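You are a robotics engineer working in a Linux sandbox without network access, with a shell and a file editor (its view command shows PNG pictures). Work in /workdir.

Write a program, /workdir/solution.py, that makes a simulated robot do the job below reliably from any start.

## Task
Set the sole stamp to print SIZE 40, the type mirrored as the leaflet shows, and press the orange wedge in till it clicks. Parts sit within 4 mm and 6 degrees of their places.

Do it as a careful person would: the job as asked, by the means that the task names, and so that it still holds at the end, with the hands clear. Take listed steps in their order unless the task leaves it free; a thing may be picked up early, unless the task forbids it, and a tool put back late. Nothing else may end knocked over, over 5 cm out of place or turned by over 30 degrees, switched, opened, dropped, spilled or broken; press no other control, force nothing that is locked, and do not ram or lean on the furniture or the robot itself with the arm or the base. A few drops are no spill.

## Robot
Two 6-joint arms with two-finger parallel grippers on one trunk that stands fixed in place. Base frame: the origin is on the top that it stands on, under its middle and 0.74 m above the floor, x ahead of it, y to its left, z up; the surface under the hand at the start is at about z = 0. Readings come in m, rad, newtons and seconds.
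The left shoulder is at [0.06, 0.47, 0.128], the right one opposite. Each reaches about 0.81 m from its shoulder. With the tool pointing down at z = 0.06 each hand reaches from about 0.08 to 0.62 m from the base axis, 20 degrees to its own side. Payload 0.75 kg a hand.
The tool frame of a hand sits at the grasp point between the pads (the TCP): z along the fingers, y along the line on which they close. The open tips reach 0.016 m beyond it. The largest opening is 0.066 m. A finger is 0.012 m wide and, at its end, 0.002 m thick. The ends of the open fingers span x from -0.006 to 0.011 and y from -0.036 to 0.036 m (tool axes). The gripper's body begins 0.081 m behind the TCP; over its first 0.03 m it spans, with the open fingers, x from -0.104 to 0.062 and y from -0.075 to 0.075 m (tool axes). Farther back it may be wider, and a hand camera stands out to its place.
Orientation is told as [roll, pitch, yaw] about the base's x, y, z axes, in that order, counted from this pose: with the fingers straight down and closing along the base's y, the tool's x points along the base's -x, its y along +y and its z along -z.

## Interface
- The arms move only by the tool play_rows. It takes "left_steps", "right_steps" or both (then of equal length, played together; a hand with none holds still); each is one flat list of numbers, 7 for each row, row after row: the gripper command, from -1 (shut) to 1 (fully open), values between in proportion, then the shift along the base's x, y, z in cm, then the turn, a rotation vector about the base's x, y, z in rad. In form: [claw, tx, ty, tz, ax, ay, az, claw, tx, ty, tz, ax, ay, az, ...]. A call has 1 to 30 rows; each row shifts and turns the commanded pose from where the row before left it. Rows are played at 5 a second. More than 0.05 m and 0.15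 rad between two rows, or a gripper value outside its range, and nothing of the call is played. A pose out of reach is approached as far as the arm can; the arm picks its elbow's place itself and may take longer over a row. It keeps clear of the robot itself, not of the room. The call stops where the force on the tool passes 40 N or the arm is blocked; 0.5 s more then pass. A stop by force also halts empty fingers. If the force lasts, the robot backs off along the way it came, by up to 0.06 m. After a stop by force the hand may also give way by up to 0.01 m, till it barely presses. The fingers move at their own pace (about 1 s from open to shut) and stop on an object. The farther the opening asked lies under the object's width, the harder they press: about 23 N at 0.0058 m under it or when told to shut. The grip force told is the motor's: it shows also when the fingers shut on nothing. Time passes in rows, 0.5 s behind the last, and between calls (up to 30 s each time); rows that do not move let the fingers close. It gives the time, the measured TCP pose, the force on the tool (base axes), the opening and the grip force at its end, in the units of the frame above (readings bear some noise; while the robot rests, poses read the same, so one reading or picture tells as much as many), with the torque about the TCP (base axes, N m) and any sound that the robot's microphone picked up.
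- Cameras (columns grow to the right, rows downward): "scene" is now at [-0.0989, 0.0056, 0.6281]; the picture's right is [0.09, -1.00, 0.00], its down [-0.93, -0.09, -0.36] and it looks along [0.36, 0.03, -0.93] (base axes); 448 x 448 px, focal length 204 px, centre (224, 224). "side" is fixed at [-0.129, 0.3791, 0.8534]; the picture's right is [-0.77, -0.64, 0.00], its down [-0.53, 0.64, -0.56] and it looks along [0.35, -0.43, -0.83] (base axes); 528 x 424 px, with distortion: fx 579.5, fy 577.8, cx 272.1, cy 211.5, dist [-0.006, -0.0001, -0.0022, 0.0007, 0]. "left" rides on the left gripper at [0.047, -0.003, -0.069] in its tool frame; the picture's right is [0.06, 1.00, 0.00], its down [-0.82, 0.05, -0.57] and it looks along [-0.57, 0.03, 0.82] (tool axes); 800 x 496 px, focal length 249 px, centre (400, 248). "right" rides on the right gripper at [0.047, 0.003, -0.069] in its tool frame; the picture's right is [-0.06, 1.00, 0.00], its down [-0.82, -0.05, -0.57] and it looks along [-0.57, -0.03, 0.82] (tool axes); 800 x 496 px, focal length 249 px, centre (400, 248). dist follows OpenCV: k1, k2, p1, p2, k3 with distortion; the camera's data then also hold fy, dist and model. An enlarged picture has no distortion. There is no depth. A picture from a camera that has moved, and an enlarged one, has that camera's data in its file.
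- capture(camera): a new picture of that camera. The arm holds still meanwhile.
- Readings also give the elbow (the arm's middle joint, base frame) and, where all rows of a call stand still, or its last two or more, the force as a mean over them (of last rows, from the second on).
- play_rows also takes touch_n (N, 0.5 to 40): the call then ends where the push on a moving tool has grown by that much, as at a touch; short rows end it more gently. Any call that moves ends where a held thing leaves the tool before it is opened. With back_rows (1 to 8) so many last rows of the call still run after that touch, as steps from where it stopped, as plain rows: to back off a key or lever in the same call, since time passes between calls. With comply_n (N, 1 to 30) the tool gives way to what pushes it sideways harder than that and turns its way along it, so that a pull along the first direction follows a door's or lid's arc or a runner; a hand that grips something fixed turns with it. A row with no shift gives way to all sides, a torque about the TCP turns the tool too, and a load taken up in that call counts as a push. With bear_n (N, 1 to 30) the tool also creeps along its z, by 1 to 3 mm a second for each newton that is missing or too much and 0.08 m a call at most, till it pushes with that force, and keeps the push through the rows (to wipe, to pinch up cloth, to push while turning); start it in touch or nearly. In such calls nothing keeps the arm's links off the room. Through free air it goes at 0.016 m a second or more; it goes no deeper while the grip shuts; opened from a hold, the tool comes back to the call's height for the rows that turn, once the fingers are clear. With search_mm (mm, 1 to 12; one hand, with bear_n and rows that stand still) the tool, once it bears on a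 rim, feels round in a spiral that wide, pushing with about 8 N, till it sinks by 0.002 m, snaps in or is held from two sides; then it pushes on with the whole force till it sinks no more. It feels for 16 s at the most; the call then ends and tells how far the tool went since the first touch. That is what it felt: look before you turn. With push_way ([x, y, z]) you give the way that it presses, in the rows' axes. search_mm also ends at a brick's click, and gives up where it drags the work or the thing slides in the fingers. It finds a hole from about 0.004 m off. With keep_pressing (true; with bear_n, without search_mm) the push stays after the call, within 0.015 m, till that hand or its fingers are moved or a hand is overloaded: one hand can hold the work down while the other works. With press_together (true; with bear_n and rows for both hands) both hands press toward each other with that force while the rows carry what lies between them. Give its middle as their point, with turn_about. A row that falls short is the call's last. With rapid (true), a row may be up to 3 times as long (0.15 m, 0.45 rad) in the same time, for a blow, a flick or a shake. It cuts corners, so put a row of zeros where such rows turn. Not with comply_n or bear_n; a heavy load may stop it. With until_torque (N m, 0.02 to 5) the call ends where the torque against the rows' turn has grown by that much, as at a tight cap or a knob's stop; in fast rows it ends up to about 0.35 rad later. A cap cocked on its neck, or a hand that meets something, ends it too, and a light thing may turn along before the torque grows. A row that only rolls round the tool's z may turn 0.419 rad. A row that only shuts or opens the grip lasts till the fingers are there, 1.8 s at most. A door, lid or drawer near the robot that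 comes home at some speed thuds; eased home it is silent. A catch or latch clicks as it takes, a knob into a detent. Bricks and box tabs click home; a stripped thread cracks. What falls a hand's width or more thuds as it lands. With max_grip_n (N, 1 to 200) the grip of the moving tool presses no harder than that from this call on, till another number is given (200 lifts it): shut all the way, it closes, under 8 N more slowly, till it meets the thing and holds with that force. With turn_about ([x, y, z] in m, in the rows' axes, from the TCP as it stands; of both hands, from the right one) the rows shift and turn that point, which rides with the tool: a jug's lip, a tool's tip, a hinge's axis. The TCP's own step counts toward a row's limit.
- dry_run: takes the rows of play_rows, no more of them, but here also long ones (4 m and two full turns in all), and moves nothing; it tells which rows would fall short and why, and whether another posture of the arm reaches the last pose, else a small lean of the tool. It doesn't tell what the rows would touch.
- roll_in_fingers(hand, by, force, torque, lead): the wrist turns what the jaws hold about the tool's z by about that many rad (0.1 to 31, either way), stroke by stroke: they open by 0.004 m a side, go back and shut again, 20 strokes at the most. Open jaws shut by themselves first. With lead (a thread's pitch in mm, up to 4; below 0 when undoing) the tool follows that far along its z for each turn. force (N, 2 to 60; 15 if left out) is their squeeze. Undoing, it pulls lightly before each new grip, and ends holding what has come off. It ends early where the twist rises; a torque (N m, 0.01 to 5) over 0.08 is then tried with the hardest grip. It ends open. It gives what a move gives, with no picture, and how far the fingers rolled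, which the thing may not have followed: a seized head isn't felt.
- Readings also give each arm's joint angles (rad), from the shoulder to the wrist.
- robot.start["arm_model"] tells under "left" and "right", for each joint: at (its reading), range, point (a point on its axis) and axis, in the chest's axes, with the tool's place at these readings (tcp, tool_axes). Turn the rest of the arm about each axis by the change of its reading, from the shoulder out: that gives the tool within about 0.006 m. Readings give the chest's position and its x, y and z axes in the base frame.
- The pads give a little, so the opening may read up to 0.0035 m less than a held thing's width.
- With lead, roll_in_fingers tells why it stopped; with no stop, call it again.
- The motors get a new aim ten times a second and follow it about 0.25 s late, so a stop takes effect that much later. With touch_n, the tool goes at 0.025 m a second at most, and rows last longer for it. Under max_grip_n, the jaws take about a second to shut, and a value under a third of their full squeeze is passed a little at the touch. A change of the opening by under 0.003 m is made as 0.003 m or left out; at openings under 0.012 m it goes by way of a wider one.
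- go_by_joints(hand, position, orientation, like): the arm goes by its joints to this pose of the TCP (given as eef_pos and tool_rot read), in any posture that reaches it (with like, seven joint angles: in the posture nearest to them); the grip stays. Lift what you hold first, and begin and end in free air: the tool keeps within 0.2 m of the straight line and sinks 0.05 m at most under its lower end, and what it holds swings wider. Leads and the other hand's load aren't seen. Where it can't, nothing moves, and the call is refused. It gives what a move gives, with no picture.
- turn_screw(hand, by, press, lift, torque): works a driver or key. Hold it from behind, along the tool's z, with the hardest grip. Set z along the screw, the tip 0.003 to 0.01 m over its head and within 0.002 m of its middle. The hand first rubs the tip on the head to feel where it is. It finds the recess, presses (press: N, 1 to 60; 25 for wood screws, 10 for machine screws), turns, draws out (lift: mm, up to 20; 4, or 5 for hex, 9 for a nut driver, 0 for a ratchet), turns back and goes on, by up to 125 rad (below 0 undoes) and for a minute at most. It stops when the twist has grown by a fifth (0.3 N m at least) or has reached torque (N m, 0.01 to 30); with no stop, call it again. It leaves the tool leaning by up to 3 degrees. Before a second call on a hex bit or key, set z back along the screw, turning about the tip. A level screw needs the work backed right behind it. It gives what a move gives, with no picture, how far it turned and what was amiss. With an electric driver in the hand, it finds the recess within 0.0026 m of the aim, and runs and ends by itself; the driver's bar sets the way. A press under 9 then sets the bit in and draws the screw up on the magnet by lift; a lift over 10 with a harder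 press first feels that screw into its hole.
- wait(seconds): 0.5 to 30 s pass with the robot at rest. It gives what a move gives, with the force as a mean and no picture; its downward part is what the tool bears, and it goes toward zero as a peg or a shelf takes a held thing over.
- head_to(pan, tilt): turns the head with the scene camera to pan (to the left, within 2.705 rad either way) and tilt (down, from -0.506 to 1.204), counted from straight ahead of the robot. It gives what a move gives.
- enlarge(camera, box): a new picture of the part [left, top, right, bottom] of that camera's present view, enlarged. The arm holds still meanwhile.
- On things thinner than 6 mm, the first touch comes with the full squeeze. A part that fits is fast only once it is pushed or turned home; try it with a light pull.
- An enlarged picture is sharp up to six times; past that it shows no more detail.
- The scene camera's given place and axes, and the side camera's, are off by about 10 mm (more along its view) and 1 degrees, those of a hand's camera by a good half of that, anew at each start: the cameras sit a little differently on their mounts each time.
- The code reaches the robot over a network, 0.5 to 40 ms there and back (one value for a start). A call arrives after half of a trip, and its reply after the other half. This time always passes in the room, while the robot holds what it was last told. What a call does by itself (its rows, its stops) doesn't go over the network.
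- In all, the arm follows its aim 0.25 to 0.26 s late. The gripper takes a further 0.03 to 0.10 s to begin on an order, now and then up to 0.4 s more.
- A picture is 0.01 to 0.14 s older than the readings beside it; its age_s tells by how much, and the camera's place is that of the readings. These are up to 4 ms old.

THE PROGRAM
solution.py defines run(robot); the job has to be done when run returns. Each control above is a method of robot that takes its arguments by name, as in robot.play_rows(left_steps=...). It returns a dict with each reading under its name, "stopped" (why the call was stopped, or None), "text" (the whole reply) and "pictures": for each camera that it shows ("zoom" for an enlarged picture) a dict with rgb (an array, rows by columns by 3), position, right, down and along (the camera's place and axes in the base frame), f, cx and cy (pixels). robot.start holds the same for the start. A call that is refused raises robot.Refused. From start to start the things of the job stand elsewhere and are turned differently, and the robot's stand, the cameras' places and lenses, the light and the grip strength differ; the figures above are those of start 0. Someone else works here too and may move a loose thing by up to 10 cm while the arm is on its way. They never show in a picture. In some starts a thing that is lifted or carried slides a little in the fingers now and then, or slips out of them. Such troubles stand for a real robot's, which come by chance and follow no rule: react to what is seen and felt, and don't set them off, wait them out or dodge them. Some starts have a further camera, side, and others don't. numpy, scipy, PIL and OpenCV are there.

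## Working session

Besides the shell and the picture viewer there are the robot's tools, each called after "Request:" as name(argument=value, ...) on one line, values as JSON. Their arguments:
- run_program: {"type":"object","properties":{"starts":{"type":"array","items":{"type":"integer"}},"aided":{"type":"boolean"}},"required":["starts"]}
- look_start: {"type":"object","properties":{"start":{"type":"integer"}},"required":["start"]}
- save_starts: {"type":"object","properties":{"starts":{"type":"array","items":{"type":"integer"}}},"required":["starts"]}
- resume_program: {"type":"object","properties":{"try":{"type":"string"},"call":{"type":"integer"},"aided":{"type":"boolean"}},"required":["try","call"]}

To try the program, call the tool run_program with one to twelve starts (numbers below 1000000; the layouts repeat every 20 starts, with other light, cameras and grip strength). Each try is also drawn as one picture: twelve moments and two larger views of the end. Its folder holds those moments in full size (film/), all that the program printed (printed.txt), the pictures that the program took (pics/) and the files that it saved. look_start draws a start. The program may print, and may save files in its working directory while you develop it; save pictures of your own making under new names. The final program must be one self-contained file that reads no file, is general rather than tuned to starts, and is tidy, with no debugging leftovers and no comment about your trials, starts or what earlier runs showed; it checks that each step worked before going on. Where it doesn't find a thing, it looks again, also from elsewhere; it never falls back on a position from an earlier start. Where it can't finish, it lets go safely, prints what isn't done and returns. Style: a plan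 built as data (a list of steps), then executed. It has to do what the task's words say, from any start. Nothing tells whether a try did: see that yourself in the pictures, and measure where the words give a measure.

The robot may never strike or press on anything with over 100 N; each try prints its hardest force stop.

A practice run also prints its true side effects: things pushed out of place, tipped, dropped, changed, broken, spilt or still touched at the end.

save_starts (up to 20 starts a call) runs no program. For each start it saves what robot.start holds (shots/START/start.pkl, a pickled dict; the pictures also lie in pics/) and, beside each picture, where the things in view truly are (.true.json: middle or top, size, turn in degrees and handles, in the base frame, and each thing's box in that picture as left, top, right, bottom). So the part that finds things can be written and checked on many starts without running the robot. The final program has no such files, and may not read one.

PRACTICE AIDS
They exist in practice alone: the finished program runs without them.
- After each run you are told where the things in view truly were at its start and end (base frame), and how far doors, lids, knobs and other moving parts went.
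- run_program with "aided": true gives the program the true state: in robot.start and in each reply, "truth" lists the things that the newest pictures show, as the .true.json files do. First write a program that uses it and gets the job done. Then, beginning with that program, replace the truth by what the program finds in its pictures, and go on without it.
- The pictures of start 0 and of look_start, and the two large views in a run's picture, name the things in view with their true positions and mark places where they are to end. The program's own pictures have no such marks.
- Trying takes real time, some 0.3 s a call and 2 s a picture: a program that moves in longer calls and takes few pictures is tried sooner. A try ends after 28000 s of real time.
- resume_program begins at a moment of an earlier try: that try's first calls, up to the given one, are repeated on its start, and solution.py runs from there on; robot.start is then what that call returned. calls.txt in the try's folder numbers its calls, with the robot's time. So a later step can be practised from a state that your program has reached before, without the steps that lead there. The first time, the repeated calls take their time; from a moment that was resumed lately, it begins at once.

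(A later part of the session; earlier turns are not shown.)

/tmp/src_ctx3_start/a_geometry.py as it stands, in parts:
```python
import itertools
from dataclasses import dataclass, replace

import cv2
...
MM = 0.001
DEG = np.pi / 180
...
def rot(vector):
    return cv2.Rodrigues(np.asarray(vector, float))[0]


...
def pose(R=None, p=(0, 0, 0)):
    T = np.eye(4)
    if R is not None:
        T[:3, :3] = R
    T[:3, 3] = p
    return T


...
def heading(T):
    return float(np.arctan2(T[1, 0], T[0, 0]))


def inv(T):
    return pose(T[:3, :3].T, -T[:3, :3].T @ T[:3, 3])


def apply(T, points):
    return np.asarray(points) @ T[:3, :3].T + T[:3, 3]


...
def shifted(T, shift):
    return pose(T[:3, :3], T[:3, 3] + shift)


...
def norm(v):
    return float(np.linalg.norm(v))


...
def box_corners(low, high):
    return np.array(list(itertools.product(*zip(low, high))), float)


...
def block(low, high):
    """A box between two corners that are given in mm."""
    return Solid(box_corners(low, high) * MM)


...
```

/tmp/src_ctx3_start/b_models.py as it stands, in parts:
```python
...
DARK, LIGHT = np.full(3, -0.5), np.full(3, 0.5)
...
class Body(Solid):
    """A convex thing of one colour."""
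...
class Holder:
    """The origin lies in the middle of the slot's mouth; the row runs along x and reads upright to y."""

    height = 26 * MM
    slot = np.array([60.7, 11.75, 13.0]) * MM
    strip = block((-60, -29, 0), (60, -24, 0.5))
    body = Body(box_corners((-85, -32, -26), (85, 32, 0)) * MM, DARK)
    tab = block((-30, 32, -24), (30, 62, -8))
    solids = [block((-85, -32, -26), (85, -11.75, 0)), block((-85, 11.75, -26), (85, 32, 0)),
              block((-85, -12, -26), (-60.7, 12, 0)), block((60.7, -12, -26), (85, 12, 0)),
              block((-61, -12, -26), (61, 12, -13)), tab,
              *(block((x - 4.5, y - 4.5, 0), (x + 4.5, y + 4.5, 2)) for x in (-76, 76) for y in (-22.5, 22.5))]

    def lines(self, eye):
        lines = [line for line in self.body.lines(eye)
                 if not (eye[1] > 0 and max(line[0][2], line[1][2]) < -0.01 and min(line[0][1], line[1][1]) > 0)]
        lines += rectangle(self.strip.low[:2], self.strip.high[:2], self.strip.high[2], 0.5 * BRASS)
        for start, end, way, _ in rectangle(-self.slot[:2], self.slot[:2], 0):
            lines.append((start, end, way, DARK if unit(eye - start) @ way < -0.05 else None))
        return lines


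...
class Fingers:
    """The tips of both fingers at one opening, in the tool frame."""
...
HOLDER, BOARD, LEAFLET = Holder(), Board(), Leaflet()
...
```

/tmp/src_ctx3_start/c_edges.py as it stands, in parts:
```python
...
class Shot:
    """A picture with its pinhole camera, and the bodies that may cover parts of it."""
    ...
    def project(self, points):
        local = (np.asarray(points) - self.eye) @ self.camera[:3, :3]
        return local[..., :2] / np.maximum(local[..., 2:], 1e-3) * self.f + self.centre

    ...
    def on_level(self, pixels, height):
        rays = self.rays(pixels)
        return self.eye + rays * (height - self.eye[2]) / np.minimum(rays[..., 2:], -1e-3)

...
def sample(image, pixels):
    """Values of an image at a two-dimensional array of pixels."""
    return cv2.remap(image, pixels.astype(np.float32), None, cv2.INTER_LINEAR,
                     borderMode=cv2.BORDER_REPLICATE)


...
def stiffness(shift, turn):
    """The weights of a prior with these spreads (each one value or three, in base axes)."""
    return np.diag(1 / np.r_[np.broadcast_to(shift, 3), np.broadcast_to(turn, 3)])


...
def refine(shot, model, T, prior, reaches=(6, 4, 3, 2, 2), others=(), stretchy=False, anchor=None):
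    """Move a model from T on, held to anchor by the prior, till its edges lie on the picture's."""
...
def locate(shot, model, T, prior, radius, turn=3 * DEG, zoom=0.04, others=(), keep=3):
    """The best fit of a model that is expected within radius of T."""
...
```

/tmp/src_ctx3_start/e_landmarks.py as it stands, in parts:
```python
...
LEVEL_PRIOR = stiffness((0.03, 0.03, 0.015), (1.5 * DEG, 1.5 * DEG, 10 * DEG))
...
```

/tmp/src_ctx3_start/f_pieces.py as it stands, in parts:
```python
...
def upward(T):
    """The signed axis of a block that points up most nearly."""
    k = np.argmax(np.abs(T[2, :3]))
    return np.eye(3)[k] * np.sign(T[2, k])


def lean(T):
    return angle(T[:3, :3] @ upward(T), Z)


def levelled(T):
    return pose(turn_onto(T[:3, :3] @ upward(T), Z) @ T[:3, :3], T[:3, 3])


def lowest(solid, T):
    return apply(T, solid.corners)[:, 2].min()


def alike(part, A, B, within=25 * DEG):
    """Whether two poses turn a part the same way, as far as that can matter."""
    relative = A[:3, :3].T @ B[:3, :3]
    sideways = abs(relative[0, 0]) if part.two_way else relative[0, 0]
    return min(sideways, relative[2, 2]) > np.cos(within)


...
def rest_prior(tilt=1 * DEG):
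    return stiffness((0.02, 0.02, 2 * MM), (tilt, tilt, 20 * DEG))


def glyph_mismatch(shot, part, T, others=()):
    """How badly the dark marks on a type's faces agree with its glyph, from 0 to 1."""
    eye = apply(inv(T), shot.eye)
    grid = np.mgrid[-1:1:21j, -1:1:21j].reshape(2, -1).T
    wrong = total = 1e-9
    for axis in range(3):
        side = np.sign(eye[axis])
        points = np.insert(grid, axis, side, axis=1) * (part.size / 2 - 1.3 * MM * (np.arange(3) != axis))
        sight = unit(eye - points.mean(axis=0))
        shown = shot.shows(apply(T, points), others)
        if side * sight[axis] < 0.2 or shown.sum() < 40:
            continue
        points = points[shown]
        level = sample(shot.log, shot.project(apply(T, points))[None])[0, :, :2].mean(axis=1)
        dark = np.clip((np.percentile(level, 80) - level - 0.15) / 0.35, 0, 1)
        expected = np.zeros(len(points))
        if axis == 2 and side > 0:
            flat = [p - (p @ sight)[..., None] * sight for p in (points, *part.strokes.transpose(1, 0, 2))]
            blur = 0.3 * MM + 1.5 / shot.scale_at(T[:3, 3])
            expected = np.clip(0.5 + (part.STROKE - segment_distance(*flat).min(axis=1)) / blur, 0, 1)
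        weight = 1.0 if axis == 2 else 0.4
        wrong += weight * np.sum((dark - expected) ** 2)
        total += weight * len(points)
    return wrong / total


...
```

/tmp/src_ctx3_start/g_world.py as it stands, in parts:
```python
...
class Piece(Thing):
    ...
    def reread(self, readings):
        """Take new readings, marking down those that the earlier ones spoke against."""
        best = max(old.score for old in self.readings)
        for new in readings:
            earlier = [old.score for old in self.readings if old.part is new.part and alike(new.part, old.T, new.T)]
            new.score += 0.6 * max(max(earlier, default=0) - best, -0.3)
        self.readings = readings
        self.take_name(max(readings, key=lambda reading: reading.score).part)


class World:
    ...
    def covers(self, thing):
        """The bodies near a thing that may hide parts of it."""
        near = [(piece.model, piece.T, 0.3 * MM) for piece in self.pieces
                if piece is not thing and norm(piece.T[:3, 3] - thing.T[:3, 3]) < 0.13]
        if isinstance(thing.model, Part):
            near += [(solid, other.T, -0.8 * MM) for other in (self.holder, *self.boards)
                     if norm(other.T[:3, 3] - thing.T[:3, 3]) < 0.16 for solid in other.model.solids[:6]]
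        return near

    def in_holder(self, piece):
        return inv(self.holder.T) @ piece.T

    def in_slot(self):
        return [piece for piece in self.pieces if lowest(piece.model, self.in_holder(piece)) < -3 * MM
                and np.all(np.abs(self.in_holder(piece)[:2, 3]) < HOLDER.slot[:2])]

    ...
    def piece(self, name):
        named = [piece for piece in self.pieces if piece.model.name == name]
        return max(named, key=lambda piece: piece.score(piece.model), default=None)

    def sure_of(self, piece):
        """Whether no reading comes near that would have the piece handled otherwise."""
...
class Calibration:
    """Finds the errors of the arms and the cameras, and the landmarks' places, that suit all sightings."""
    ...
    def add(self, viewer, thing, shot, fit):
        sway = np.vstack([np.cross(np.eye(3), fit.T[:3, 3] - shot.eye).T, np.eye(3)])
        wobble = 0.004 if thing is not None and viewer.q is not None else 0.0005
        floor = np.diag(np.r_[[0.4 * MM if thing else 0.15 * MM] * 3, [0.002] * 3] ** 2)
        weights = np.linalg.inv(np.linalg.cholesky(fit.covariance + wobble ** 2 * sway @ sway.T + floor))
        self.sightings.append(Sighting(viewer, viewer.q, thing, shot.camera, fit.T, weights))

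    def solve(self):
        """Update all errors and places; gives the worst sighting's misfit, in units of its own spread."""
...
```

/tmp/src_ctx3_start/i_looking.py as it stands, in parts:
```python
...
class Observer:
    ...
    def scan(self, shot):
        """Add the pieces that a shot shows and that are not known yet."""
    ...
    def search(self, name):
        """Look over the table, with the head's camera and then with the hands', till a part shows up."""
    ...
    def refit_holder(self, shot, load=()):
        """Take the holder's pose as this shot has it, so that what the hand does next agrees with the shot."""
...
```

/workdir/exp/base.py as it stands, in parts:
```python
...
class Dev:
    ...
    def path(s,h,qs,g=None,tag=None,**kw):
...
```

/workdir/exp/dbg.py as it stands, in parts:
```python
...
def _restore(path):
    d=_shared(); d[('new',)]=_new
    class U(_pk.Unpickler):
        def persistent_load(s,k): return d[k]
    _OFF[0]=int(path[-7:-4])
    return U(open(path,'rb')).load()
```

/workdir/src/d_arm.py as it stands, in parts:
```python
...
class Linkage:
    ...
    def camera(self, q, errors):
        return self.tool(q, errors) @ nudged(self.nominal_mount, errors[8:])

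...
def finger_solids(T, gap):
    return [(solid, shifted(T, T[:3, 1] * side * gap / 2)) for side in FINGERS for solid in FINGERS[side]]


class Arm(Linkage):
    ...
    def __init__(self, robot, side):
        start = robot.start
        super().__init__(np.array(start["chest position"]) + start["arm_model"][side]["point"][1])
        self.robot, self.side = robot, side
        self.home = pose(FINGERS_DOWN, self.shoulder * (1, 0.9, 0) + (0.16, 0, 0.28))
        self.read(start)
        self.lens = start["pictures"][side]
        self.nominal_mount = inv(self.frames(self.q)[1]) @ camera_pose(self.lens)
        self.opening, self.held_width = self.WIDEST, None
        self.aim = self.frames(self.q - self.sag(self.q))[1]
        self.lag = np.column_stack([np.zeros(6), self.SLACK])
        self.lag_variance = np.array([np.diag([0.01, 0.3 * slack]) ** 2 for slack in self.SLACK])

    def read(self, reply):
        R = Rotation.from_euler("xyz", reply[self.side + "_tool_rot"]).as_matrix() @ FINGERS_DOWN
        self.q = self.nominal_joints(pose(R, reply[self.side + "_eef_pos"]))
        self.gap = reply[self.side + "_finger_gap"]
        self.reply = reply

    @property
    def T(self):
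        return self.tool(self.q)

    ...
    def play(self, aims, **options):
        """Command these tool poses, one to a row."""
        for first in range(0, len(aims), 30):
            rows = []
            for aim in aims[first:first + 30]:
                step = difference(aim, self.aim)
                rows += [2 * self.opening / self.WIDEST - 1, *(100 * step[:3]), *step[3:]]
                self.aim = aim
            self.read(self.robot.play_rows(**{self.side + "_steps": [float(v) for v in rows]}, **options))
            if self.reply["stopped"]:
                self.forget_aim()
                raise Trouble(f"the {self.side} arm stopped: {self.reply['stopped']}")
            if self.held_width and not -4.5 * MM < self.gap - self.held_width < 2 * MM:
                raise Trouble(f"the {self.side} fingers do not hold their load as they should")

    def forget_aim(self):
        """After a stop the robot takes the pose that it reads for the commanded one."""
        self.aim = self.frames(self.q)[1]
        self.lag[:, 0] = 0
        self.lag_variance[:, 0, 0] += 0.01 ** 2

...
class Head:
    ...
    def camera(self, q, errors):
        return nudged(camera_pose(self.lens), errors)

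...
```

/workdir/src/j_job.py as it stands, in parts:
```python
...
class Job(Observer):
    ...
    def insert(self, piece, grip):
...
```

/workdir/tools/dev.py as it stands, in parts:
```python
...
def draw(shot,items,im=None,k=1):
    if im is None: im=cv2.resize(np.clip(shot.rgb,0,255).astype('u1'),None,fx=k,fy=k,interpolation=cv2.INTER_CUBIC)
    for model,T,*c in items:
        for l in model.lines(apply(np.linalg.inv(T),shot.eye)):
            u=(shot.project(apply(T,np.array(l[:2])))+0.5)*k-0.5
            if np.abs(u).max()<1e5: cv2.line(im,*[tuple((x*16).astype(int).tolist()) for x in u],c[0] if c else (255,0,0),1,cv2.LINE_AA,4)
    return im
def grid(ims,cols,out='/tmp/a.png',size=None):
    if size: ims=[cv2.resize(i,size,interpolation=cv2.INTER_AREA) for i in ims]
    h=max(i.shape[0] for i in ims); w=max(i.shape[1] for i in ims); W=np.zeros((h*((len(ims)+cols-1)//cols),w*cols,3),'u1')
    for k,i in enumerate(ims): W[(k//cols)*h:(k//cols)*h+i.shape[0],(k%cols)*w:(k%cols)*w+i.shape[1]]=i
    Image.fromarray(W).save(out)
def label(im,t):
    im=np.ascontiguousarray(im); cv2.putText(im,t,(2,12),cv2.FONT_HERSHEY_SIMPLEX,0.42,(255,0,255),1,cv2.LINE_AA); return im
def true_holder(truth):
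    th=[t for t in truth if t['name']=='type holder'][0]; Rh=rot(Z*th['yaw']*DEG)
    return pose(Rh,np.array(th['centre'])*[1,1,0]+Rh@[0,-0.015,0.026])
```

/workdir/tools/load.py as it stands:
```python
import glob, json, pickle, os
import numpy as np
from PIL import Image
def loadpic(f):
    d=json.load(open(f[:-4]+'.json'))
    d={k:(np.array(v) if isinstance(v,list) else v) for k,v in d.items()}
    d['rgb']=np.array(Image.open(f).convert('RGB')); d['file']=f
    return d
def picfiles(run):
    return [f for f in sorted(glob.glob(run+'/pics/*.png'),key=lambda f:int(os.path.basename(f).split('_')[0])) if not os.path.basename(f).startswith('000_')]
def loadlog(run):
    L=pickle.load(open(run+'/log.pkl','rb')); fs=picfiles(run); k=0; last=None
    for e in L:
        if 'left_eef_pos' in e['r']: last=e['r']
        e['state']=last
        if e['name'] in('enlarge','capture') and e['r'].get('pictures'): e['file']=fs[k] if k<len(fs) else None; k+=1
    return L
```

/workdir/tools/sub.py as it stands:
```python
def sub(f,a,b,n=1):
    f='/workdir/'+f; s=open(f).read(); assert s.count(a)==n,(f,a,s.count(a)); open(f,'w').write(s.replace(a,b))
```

```bash
cd /workdir && cat >> tools/dev.py <<'EOF'
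exec(compile(open('/workdir/exp/dbg.py').read().split('import pickle as _pk, os as _os')[1],'dbg','exec')); import pickle as _pk; _REC=[None]
def state(run,n):
    fs=[f for f in sorted(glob.glob(run+'/state_*.pkl')) if int(f[-7:-4])<=n]; return _restore(fs[-1])
def shot_at(job,L,n):
    e=L[n]; cam=e['kw']['camera']; pic=loadpic(e['file'])
    if cam=='scene': return Shot(pic,job.head.camera(None,job.head.errors)),None
    arm=job.arms[cam=='right']; arm.read(e['state'])
    return Shot(pic,arm.camera(arm.q,arm.errors),[(s,T,0.7*MM) for s,T in finger_solids(arm.T,arm.gap)]),arm
def rel(T): return f'{T[:3,3]/MM} up{upward(T).astype(int)} lean{lean(T)/DEG:.1f} hd{heading(T)/DEG:.1f}'
def rd(r): return f'{r.part.name}:{"xyz"[np.abs(upward(r.T)).argmax()]}{int(upward(r.T).sum()):+d}={r.score:.2f}'
EOF
cat > /tmp/t7.py <<'EOF'
exec(open('/workdir/tools/dev.py').read())
ims=[]
for run,calls in (('runs/009_start6',(63,131,152,171,203,222,242,272,281)),('runs/009_start2',(61,78,99,128,161,177,195,231,240))):
    L=loadlog(run)
    for n in calls:
        job=state(run,n); w=job.world; shot,arm=shot_at(job,L,n)
        job.refit_holder(shot); out=[]
        for p in w.in_slot():
            f=refine(shot,p.model,shifted(p.T,2*MM*Z),stiffness((3*MM,3*MM,10*MM),(0.3*DEG,0.3*DEG,2*DEG)),(10,7,5,3,2,2),w.covers(p),anchor=w.holder.T@levelled(w.in_holder(p)))
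            r=inv(w.holder.T)@f.T
            if f.support>0.6 and f.seen>0.3: out.append(f'{p.model.name}: y{r[1,3]/MM:.1f} foot{lowest(p.model,r)/MM:.1f}')
        print(n,'holder z %.1f'%(w.holder.T[2,3]/MM),' | '.join(out))
        if n in(171,272,195,240): ims.append(draw(shot,[(HOLDER,w.holder.T)]+[(p.model,p.T,(0,0,255)) for p in w.in_slot()[-1:]]))
grid(ims,2)
EOF
python3 /tmp/t7.py
```

```text
63 holder z 24.6 0: y0.2 foot-12.0
131 holder z 26.0 0: y0.3 foot-12.3 | 4: y-0.1 foot-12.6
152 holder z 26.0 0: y0.3 foot-12.0 | spacer: y0.0 foot-12.8 | 4: y-0.1 foot-13.9
171 holder z 25.7 E: y0.4 foot-13.8 | spacer: y0.1 foot-12.7 | 4: y-0.0 foot-14.4
203 holder z 25.9 Z: y-0.0 foot-13.5 | E: y0.5 foot-14.1 | spacer: y0.1 foot-12.8 | 4: y0.1 foot-14.7
222 holder z 25.2 Z: y0.0 foot-14.0 | E: y0.5 foot-14.0 | I: y0.4 foot-13.3 | spacer: y0.2 foot-13.5 | 4: y0.1 foot-13.5
242 holder z 25.7 Z: y-0.3 foot-15.0 | S: y0.2 foot-13.1 | E: y0.1 foot-14.6 | 0: y0.2 foot-12.1 | 4: y-0.2 foot-12.1
272 holder z 26.7 Z: y-0.1 foot-14.1 | S: y0.3 foot-12.9 | I: y0.3 foot-13.7 | wedge: y-0.0 foot-10.0
281 holder z 26.5 Z: y-0.1 foot-14.0 | S: y0.3 foot-13.0 | I: y0.3 foot-13.7 | wedge: y-0.1 foot-11.2
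61 holder z 25.6 0: y-0.1 foot-12.5
78 holder z 25.5 4: y0.0 foot-14.2 | 0: y-0.2 foot-12.6
99 holder z 25.9 4: y-0.1 foot-14.3 | 0: y-0.3 foot-12.0 | spacer: y0.0 foot-13.6
128 holder z 26.1 4: y-0.2 foot-14.0 | 0: y-0.0 foot-11.3 | E: y-0.3 foot-14.2
161 holder z 25.7 Z: y0.3 foot-14.2 | 4: y-0.1 foot-13.7 | spacer: y-0.2 foot-10.9 | E: y-0.2 foot-14.5
177 holder z 25.4 Z: y0.3 foot-14.5 | I: y0.1 foot-12.6 | spacer: y-0.0 foot-11.0 | E: y-0.2 foot-14.3
195 holder z 25.3 S: y0.5 foot-12.6 | E: y-0.2 foot-14.1
231 holder z 26.3 Z: y0.5 foot-14.2 | S: y0.5 foot-13.3 | I: y0.3 foot-13.7 | wedge: y-0.2 foot-11.1
240 holder z 26.3 Z: y0.5 foot-14.0 | S: y0.5 foot-13.3 | I: y0.3 foot-13.8 | wedge: y0.1 foot-12.2
```

View /tmp/a.png

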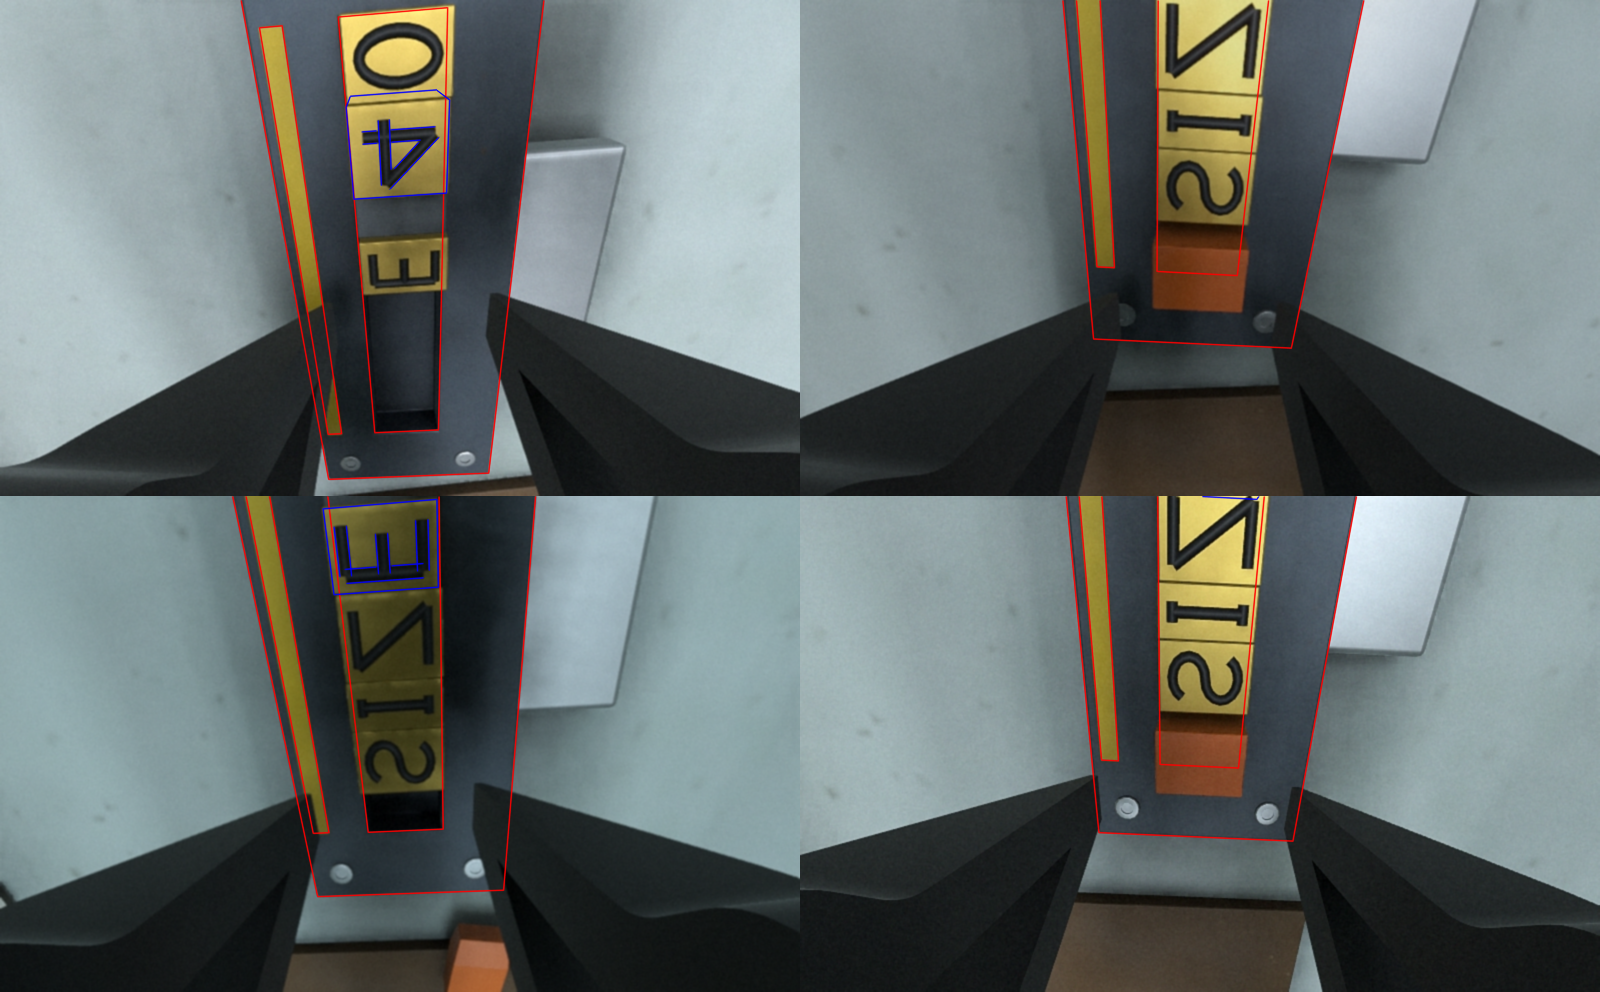

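```bash
cd /workdir && cat > /tmp/t8.py <<'EOF'
exec(open('/workdir/tools/dev.py').read())
for run in ('runs/009_start6','runs/009_start2'):
    L=loadlog(run)
    for H in (25,26,27,28,29,30):
        job=state(run,46); w=job.world; Holder.height=H*MM; Holder.body=Body(box_corners((-85,-32,-H),(85,32,0))*MM,DARK)
        cal=Calibration(); sup=[]
        ns=[e['n'] for e in L[:40] if e['name']=='enlarge']
        for n in ns:
            shot,arm=shot_at(job,L,n); c=shot.on_level(shot.size/2,0)
            if arm is None:
                for t in (w.holder,*w.boards):
                    f=refine(shot,t.model,t.T,LEVEL_PRIOR); cal.add(job.head,t,shot,f)
            elif abs(arm.gap-0.043)<0.002:
                shot.covers=[]; f=locate(shot, Fingers(arm.gap), arm.T, stiffness(0.012, 1.5 * DEG), 0.005); cal.add(arm,None,shot,f)
            else:
                t=min((w.holder,*w.boards),key=lambda t:norm(t.T[:2,3]-c[:2]))
                f=refine(shot,t.model,t.T,stiffness(0.03,4*DEG),(12,9,6,4,3,2,2)); cal.add(arm,t,shot,f)
                if t is w.holder: sup.append(f.support)
        import scipy.optimize
        ls=least_squares; box={}
        def least_squares(*a,**k):
            r=ls(*a,**dict(k,ftol=1e-6)); box['c']=2*r.cost; return r
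        chi=cal.solve(); least_squares=ls
        print(run,H,'chi2 %.1f worst %.1f'%(box['c'],chi),'support %.3f'%np.mean(sup),w.holder.T[:2,3]/MM,[b.T[:2,3]/MM for b in w.boards])
EOF
python3 /tmp/t8.py
cat > /tmp/t9.py <<'EOF'
exec(open('/workdir/tools/dev.py').read())
run='runs/009_start6'; L=loadlog(run); ims=[]
for n in (66,71,77,80,83,91):
    job=state(run,n-1); shot,arm=shot_at(job,L,n); p=job.world.piece('4')
    ims.append(label(draw(shot,[(p.model,p.T)] if n<90 else []),str(n)))
grid(ims,2)
EOF
python3 /tmp/t9.py
```

```text
runs/009_start6 25 chi2 39.9 worst 2.1 support 0.890 [308.04   5.31] [array([340.7 , 217.62]), array([ 339.06, -220.77])]
runs/009_start6 26 chi2 33.2 worst 2.1 support 0.891 [306.78   5.27] [array([339.62, 217.7 ]), array([ 337.94, -220.87])]
runs/009_start6 27 chi2 31.1 worst 2.1 support 0.887 [305.63   5.21] [array([338.61, 217.77]), array([ 336.9 , -221.01])]
runs/009_start6 28 chi2 31.0 worst 2.1 support 0.874 [304.41   5.27] [array([337.51, 217.89]), array([ 335.85, -221.03])]
runs/009_start6 29 chi2 31.8 worst 1.9 support 0.860 [303.14   5.29] [array([336.38, 217.95]), array([ 334.76, -221.06])]
runs/009_start6 30 chi2 37.1 worst 2.2 support 0.853 [301.85   5.32] [array([335.24, 218.03]), array([ 333.66, -221.1 ])]
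runs/009_start2 25 chi2 52.8 worst 2.2 support 0.853 [204.31   0.03] [array([ 238.96, -219.12]), array([241.37, 219.72])]
runs/009_start2 26 chi2 43.0 worst 1.9 support 0.853 [203.18   0.12] [array([ 238.07, -219.16]), array([240.47, 219.89])]
runs/009_start2 27 chi2 38.7 worst 1.8 support 0.849 [202.11   0.18] [array([ 237.2 , -219.23]), array([239.6 , 220.05])]
runs/009_start2 28 chi2 37.5 worst 1.9 support 0.845 [201.03   0.18] [array([ 236.31, -219.33]), array([238.76, 220.15])]
runs/009_start2 29 chi2 39.8 worst 2.1 support 0.839 [199.78   0.04] [array([ 235.27, -219.5 ]), array([237.88, 220.11])]
runs/009_start2 30 chi2 46.9 worst 2.4 support 0.835 [198.56   0.04] [array([ 234.28, -219.57]), array([236.99, 220.19])]
```

View /tmp/a.png

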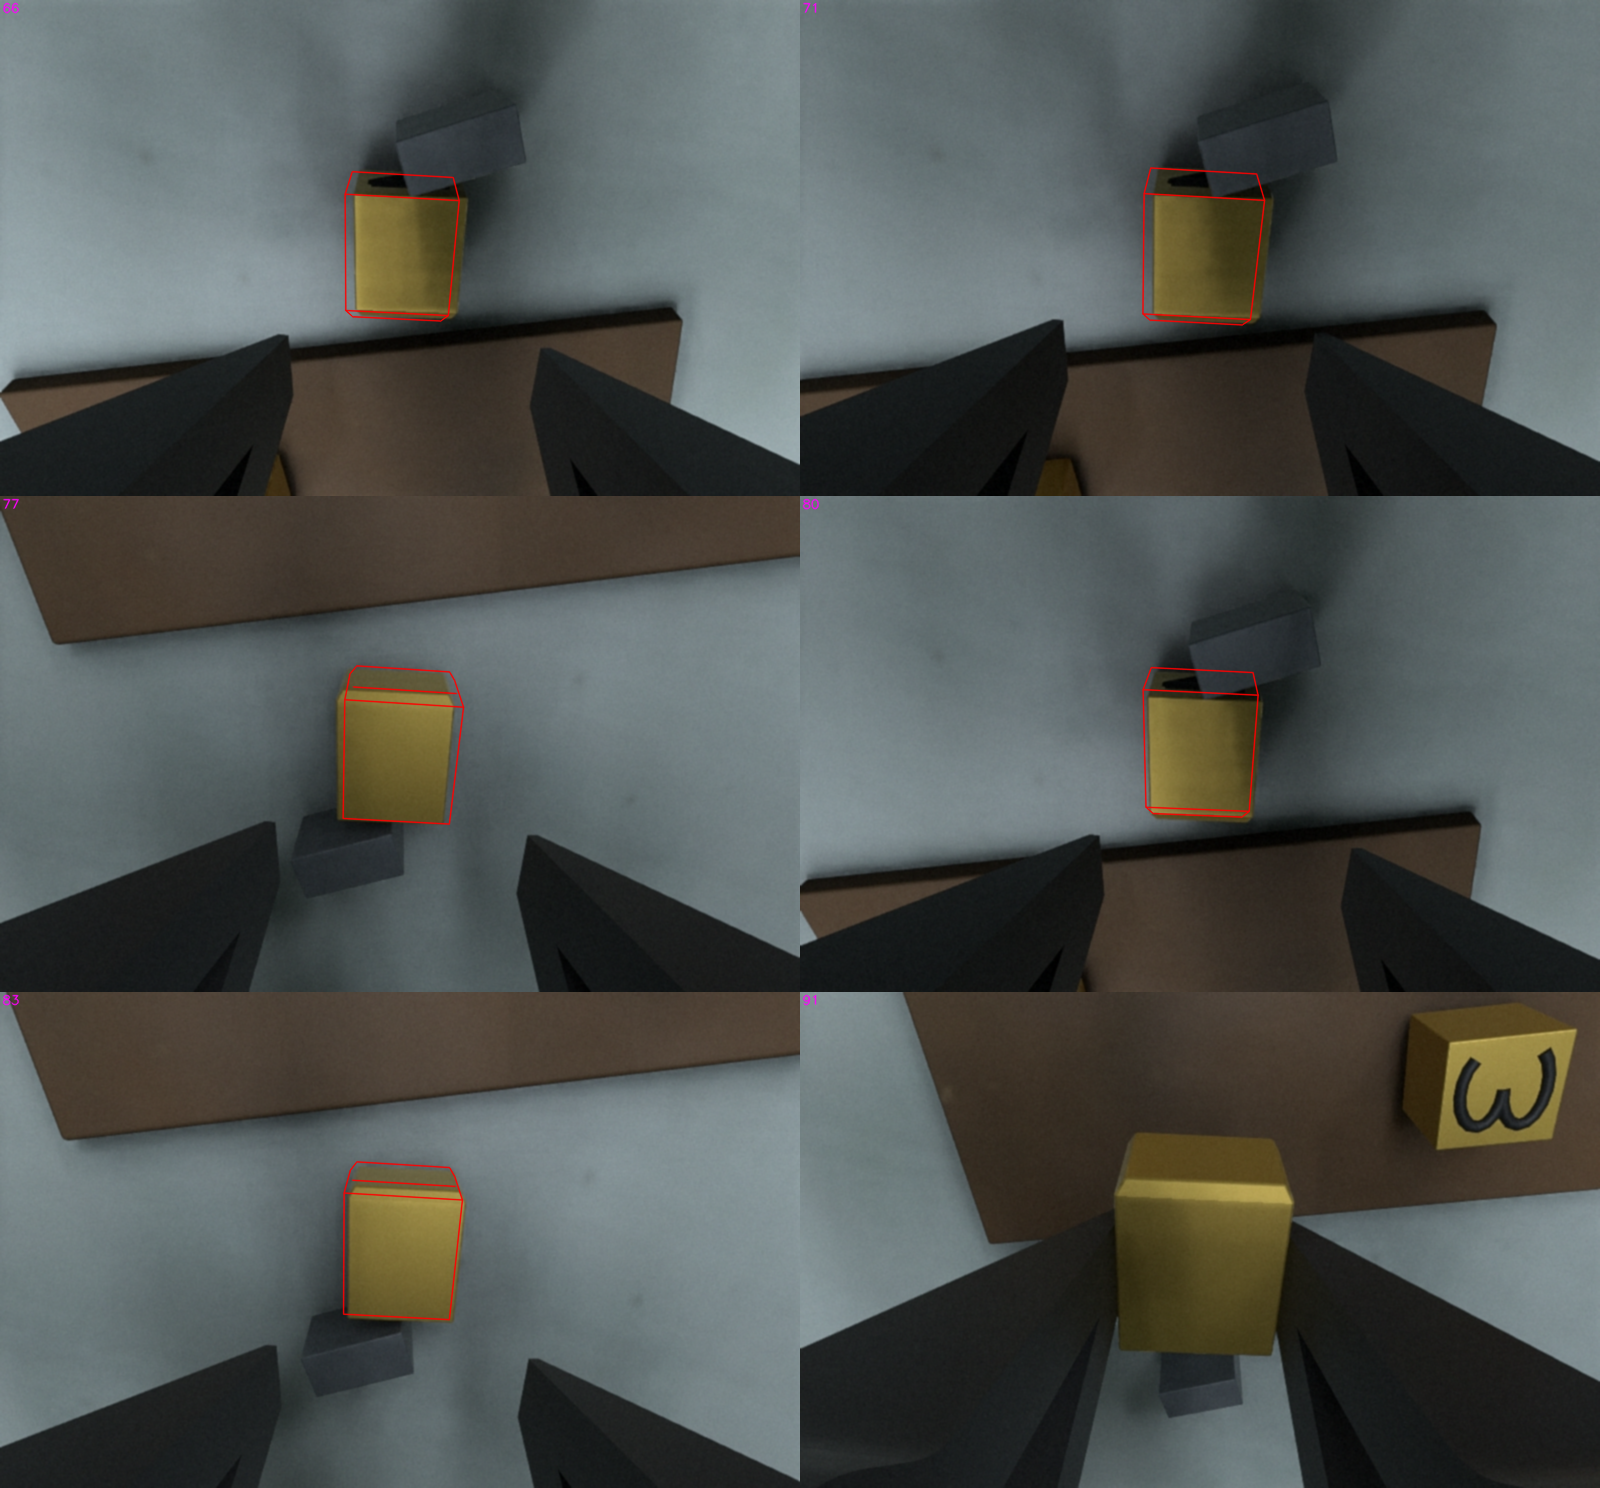

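```bash
cd /workdir && cat > /tmp/t10.py <<'EOF'
exec(open('/workdir/tools/dev.py').read())
run='runs/009_start6'; L=loadlog(run); ims=[]
for n in (66,71,77,80,83,97):
    job=state(run,n-1); shot,arm=shot_at(job,L,n); p=job.world.piece('4'); o=job.world.covers(p)
    fit=locate(shot,p.model,p.T,rest_prior(1.5*DEG),12*MM,8*DEG,0,o)
    print(n,'support %.2f'%fit.support,'mismatch %.2f %.2f'%(glyph_mismatch(shot,p.model,fit.T,o),glyph_mismatch(shot,p.model,fit.T@pose(rot(Z*np.pi)),o)),rel(fit.T))
    c=shot.project(fit.T[:3,3]).astype(int); print(shot.rgb[c[1],c[0]-40:c[0]+50:12].astype(int).tolist())
for n in (88,91,93,94,105):
    print(n,[t for t in L[n]['r']['truth'] if 'four' in t['name']])
EOF
python3 /tmp/t10.py
```

```text
66 support 0.78 mismatch 0.41 0.24 [362.68 333.43   9.96] up[1 0 0] lean0.4 hd-121.7
[[142, 127, 62], [134, 118, 60], [130, 115, 58], [120, 107, 52], [112, 98, 49], [81, 72, 32], [73, 66, 29], [68, 63, 28]]
71 support 0.75 mismatch 0.42 0.27 [362.7  333.26   9.91] up[1 0 0] lean0.4 hd-110.9
[[115, 101, 50], [109, 95, 46], [99, 86, 42], [90, 79, 37], [71, 63, 27], [60, 55, 22], [59, 54, 22], [58, 52, 22]]
77 support 0.72 mismatch 0.02 0.02 [362.3  333.93   8.93] up[-1  0  0] lean1.3 hd-77.6
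[[96, 84, 39], [107, 94, 44], [112, 98, 47], [113, 101, 48], [116, 103, 49], [121, 108, 52], [121, 108, 53], [121, 108, 51]]
80 support 0.78 mismatch 0.38 0.20 [363.08 333.17   9.98] up[1 0 0] lean0.3 hd-104.8
[[136, 121, 59], [124, 111, 55], [115, 101, 50], [112, 98, 48], [105, 92, 45], [98, 86, 42], [80, 71, 33], [64, 57, 25]]
83 support 0.71 mismatch 0.02 0.02 [362.42 334.32   8.92] up[-1  0  0] lean1.2 hd-92.3
[[122, 106, 51], [127, 113, 54], [131, 114, 56], [129, 114, 55], [135, 120, 59], [137, 123, 61], [137, 122, 59], [138, 123, 61]]
97 support 0.96 mismatch 0.05 0.05 [368.61 274.96  16.63] up[-1  0  0] lean0.4 hd31.8
[[214, 207, 129], [214, 209, 135], [216, 212, 137], [214, 214, 142], [216, 215, 145], [216, 215, 146], [212, 212, 144], [215, 217, 147]]
88 [{'name': 'figure four type', 'centre': [0.356, 0.336, 0.01], 'size': [0.019, 0.022, 0.026], 'yaw': -72.0, 'tilt': 90, 'foot_top_z': [0.0, 0.019]}]
91 [{'name': 'figure four type', 'centre': [0.361, 0.278, 0.071], 'size': [0.019, 0.022, 0.026], 'yaw': 83.0, 'tilt': 88, 'foot_top_z': [0.061, 0.081]}]
93 [{'name': 'figure four type', 'centre': [0.362, 0.279, 0.019], 'size': [0.019, 0.022, 0.026], 'yaw': -95.0, 'tilt': 97, 'foot_top_z': [0.008, 0.03]}]
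94 [{'name': 'figure four type', 'centre': [0.362, 0.278, 0.018], 'size': [0.019, 0.022, 0.026], 'yaw': 68.0, 'tilt': 90, 'foot_top_z': [0.008, 0.027]}]
105 [{'name': 'figure four type', 'centre': [0.363, 0.274, 0.077], 'size': [0.019, 0.022, 0.026], 'yaw': 81.0, 'tilt': 2, 'foot_top_z': [0.064, 0.091]}]
```

```bash
cd /workdir && python3 - <<'EOF'
import sys; sys.path.insert(0,'tools')
from sub import sub
sub('src/f_pieces.py','''        level = sample(shot.log, shot.project(apply(T, points))[None])[0, :, :2].mean(axis=1)
        dark = np.clip((np.percentile(level, 80) - level - 0.15) / 0.35, 0, 1)
''','''        red, green, blue = sample(shot.log, shot.project(apply(T, points))[None])[0].T
        dimmed, paled = (np.percentile(value, 80) - value for value in ((red + green) / 2, (red + green) / 2 - blue))
        dark = np.clip(np.minimum((dimmed - 0.15) / 0.35, (paled - 0.05) / 0.12), 0, 1)
''')
sub('src/f_pieces.py','"""How badly the dark marks on a type\'s faces agree with its glyph, from 0 to 1."""','"""How badly the marks on a type\'s faces agree with its glyph, from 0 to 1; shadows keep their yellow."""')
f='src/b_models.py'
sub(f,'''    height = 26 * MM
    slot = np.array([60.7, 11.75, 13.0]) * MM''','''    height = 28 * MM
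    slot = np.array([60.7, 11.75, 12.0]) * MM''')
sub(f,'''    tab = block((-30, 32, -24), (30, 62, -8))
    solids = [block((-85, -32, -26), (85, -11.75, 0)), block((-85, 11.75, -26), (85, 32, 0)),
              block((-85, -12, -26), (-60.7, 12, 0)), block((60.7, -12, -26), (85, 12, 0)),
              block((-61, -12, -26), (61, 12, -13)), tab,
              *(block((x - 4.5, y - 4.5, 0), (x + 4.5, y + 4.5, 2)) for x in (-76, 76) for y in (-22.5, 22.5))]
''','''    tab = block((-30, 32, -26), (30, 62, -8))
    solids = [block((-85, -32, -28), (85, -11.75, 0)), block((-85, 11.75, -28), (85, 32, 0)),
              block((-85, -12, -28), (-60.7, 12, 0)), block((60.7, -12, -28), (85, 12, 0)),
              block((-61, -12, -28), (61, 12, -12)), tab]
''')
sub('src/g_world.py','for solid in other.model.solids[:6]]','for solid in other.model.solids]')
sub('src/g_world.py','''            new.score += 0.6 * max(max(earlier, default=0) - best, -0.3)
''','''            new.score += 0.6 * max(max(earlier, default=0) - best, -0.3)
            new.score += 0.04 * (new.part is self.model and alike(new.part, self.T, new.T))
''')
sub('src/g_world.py','"""Take new readings, marking down those that the earlier ones spoke against."""','"""Take new readings, marking down those that the earlier ones spoke against; a tie changes nothing."""')
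sub('tools/dev.py','[0,-0.015,0.026]','[0,-0.015,0.028]')

f='src/d_arm.py'
sub(f,'''        self.opening, self.held_width = self.WIDEST, None
''','''        self.opening, self.held_width, self.clicks = self.WIDEST, None, 0
''')
sub(f,'''        self.reply = reply
''','''        self.reply = reply
''')
sub(f,'''            if self.reply["stopped"]:
                self.forget_aim()
                raise''','''            self.clicks += bool(re.search("heard:.*(snap|click)", self.reply["text"]))
            if self.reply["stopped"]:
                self.forget_aim()
                raise''')
sub('src/a_geometry.py','import itertools\n','import itertools\nimport re\n')
EOF
cat > /tmp/t11.py <<'EOF'
exec(open('/workdir/tools/dev.py').read())
for run in ('runs/009_start6','runs/009_start2'):
    L=loadlog(run); job=state(run,46); job.world.pieces=[]
    for e in L[41:47]:
        if e['name']=='enlarge':
            shot,_=shot_at(job,L,e['n'])
            if shot.f>600: job.scan(shot)
    for p in job.world.pieces: print(p.model.name,rel(p.T),*[rd(r) for r in sorted(p.readings,key=lambda r:-r.score)[:3]],job.world.sure_of(p))
EOF
python3 /tmp/t10.py | grep support; python3 /tmp/t11.py
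```

```text
66 support 0.78 mismatch 0.18 0.11 [362.68 333.43   9.96] up[1 0 0] lean0.4 hd-121.7
71 support 0.75 mismatch 0.18 0.11 [362.7  333.26   9.91] up[1 0 0] lean0.4 hd-110.9
77 support 0.72 mismatch 0.00 0.00 [362.3  333.93   8.93] up[-1  0  0] lean1.3 hd-77.6
80 support 0.78 mismatch 0.19 0.11 [363.08 333.17   9.98] up[1 0 0] lean0.3 hd-104.8
83 support 0.71 mismatch 0.00 0.00 [362.42 334.32   8.92] up[-1  0  0] lean1.2 hd-92.3
97 support 0.96 mismatch 0.00 0.00 [368.61 274.96  16.63] up[-1  0  0] lean0.4 hd31.8
R [ 380.12 -222.     20.1 ] up[0 0 1] lean1.0 hd-90.6 R:z+1=0.82 R:y+1=0.53 R:y-1=0.53 True
Z [ 227.6  -149.05    5.2 ] up[1 0 0] lean0.7 hd-107.3 Z:x+1=0.63 0:x-1=0.55 E:x+1=0.55 False
S [ 422.59 -256.3    19.91] up[0 0 1] lean0.8 hd34.3 S:z+1=0.80 S:z-1=0.55 Z:y+1=0.48 True
E [ 405.42 -302.24   20.21] up[0 0 1] lean0.7 hd147.0 E:z+1=0.69 L:z+1=0.67 3:x-1=0.47 True
L [ 307.6  -221.38   20.34] up[0 0 1] lean0.9 hd-90.1 L:z+1=0.81 L:z-1=0.48 L:z-1=0.48 True
I [ 343.94 -165.66   20.68] up[0 0 1] lean0.9 hd86.4 I:z+1=0.74 I:z+1=0.74 I:y+1=0.46 True
3 [310.03 272.85  19.31] up[0 0 1] lean0.9 hd-90.6 3:z+1=0.89 3:z+1=0.60 3:z-1=0.53 True
4 [360.87 333.33  10.27] up[1 0 0] lean1.1 hd121.1 4:x+1=0.93 4:x-1=0.93 4:x+1=0.92 True
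0 [422.07 212.41  20.1 ] up[0 0 1] lean1.1 hd141.0 0:z+1=0.79 0:z-1=0.71 E:z-1=0.57 False
7 [381.48 218.36  20.44] up[0 0 1] lean1.2 hd-90.1 7:z+1=0.83 7:y+1=0.57 7:y-1=0.57 True
wedge [274.19 203.47  15.11] up[-1  0  0] lean0.5 hd145.7 wedge:x-1=0.94 wedge:x+1=0.62 wedge:z+1=0.45 True
spacer [373.37 354.05  11.34] up[0 0 1] lean0.3 hd100.2 spacer:z+1=0.94 spacer:y-1=0.90 spacer:y+1=0.78 False
Z [ 138.03 -285.59    5.25] up[-1  0  0] lean0.7 hd1.3 Z:x-1=0.54 4:y+1=0.42 4:y-1=0.42 True
R [ 280.75 -220.32   20.26] up[0 0 1] lean1.6 hd-90.5 R:z+1=0.82 3:z+1=0.42 R:y+1=0.42 True
S [ 172.47 -226.94   19.3 ] up[0 0 1] lean0.5 hd-0.1 S:z+1=0.82 S:z-1=0.52 S:y+1=0.45 True
L [ 208.28 -219.72   20.46] up[0 0 1] lean0.8 hd-90.4 L:z+1=0.83 L:z+1=0.83 L:z-1=0.55 True
E [ 231.08 -278.     20.32] up[0 0 1] lean0.5 hd-115.7 E:z+1=0.75 L:z+1=0.58 S:z+1=0.38 True
I [ 228.62 -148.81   20.67] up[0 0 1] lean1.0 hd108.2 I:z+1=0.80 I:z+1=0.80 I:z-1=0.59 True
wedge [178.42 131.77  15.15] up[-1  0  0] lean0.7 hd-0.2 wedge:x-1=0.95 wedge:x-1=0.71 wedge:x+1=0.65 True
3 [210.96 275.15  19.83] up[0 0 1] lean1.0 hd-90.6 3:z+1=0.87 3:z+1=0.87 3:z+1=0.58 True
4 [253.37 310.22  19.79] up[0 0 1] lean0.9 hd-116.3 4:z+1=0.86 4:z-1=0.44 4:z-1=0.44 True
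0 [304.17 251.54  20.53] up[0 0 1] lean1.1 hd37.0 0:z+1=0.74 0:z-1=0.48 L:z-1=0.48 True
7 [282.44 220.43  20.93] up[0 0 1] lean1.1 hd-89.9 7:z+1=0.82 7:y+1=0.57 7:y-1=0.57 True
spacer [164.93 264.18  19.24] up[0 0 1] lean1.8 hd132.5 spacer:z+1=0.85 spacer:y-1=0.70 spacer:z-1=0.58 True
```

```bash
cd /workdir && python3 - <<'EOF'
import sys; sys.path.insert(0,'tools')
from sub import sub
sub('src/f_pieces.py','''        points = points[shown]
        red, green, blue = sample(shot.log, shot.project(apply(T, points))[None])[0].T
        dimmed, paled = (np.percentile(value, 80) - value for value in ((red + green) / 2, (red + green) / 2 - blue))
        dark = np.clip(np.minimum((dimmed - 0.15) / 0.35, (paled - 0.05) / 0.12), 0, 1)
''','''        level = sample(shot.log, shot.project(apply(T, points))[None])[0, :, :2].mean(axis=1)
        bright = np.percentile(level[shown], 80)
        level = np.where(shown, np.minimum(level, bright), bright).reshape(21, 21)
        reach = 3.2 * MM / (side * sight[axis]) / np.delete(part.size / 20, axis)
        around = cv2.morphologyEx(level, cv2.MORPH_CLOSE, np.ones(2 * reach.astype(int) + 1))
        points, dark = points[shown], np.clip(((around - level).ravel()[shown] - 0.15) / 0.35, 0, 1)
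''')
sub('src/f_pieces.py','''"""How badly the marks on a type's faces agree with its glyph, from 0 to 1; shadows keep their yellow."""''','''"""How badly the thin dark marks on a type's faces agree with its glyph, from 0 to 1."""''')
EOF
python3 /tmp/t10.py | grep support; python3 /tmp/t11.py | cut -d' ' -f1,7- | sed 's/.*hd/hd/'
```

```text
66 support 0.78 mismatch 0.30 0.13 [362.68 333.43   9.96] up[1 0 0] lean0.4 hd-121.7
71 support 0.75 mismatch 0.28 0.13 [362.7  333.26   9.91] up[1 0 0] lean0.4 hd-110.9
77 support 0.72 mismatch 0.00 0.00 [362.3  333.93   8.93] up[-1  0  0] lean1.3 hd-77.6
80 support 0.78 mismatch 0.31 0.13 [363.08 333.17   9.98] up[1 0 0] lean0.3 hd-104.8
83 support 0.71 mismatch 0.00 0.00 [362.42 334.32   8.92] up[-1  0  0] lean1.2 hd-92.3
97 support 0.96 mismatch 0.05 0.05 [368.61 274.96  16.63] up[-1  0  0] lean0.4 hd31.8
hd-90.6 R:z+1=0.84 R:y+1=0.50 R:y-1=0.50 True
hd-107.3 Z:x+1=0.72 E:x-1=0.42 3:z-1=0.41 True
hd34.3 S:z+1=0.85 E:z+1=0.43 Z:y+1=0.42 True
hd147.0 E:z+1=0.79 L:z+1=0.59 7:x-1=0.43 True
hd-90.1 L:z+1=0.83 L:z-1=0.47 L:z-1=0.47 True
hd86.4 I:z+1=0.78 I:z+1=0.78 I:y+1=0.43 True
hd-90.6 3:z+1=0.91 3:z+1=0.61 3:z-1=0.48 True
hd121.1 4:x+1=0.93 4:x-1=0.93 4:x+1=0.92 True
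hd141.0 0:z+1=0.90 0:y+1=0.48 0:z-1=0.41 True
hd-90.1 7:z+1=0.84 7:y+1=0.54 7:y-1=0.54 True
hd145.7 wedge:x-1=0.94 wedge:x+1=0.62 wedge:z+1=0.45 True
hd100.2 spacer:z+1=0.94 spacer:y-1=0.90 spacer:y+1=0.78 False
hd1.3 Z:x-1=0.66 4:y+1=0.50 4:y-1=0.50 True
hd-90.5 R:z+1=0.84 3:z+1=0.42 3:z+1=0.41 True
hd-0.1 S:z+1=0.87 S:y+1=0.42 0:z+1=0.41 True
hd-90.4 L:z+1=0.86 L:z+1=0.85 L:z-1=0.52 True
hd-115.7 E:z+1=0.79 L:z+1=0.56 S:z+1=0.39 True
hd108.2 I:z+1=0.86 I:z+1=0.86 7:z+1=0.53 True
hd-0.2 wedge:x-1=0.95 wedge:x-1=0.71 wedge:x+1=0.65 True
hd-90.6 3:z+1=0.90 3:z+1=0.90 3:z+1=0.60 True
hd-116.3 4:z+1=0.90 4:z+1=0.40 4:z-1=0.36 True
hd37.0 0:z+1=0.85 7:z+1=0.41 I:z+1=0.28 True
hd-89.9 7:z+1=0.84 7:y+1=0.53 7:y-1=0.53 True
hd132.5 spacer:z+1=0.85 spacer:y-1=0.70 spacer:z-1=0.58 True
```

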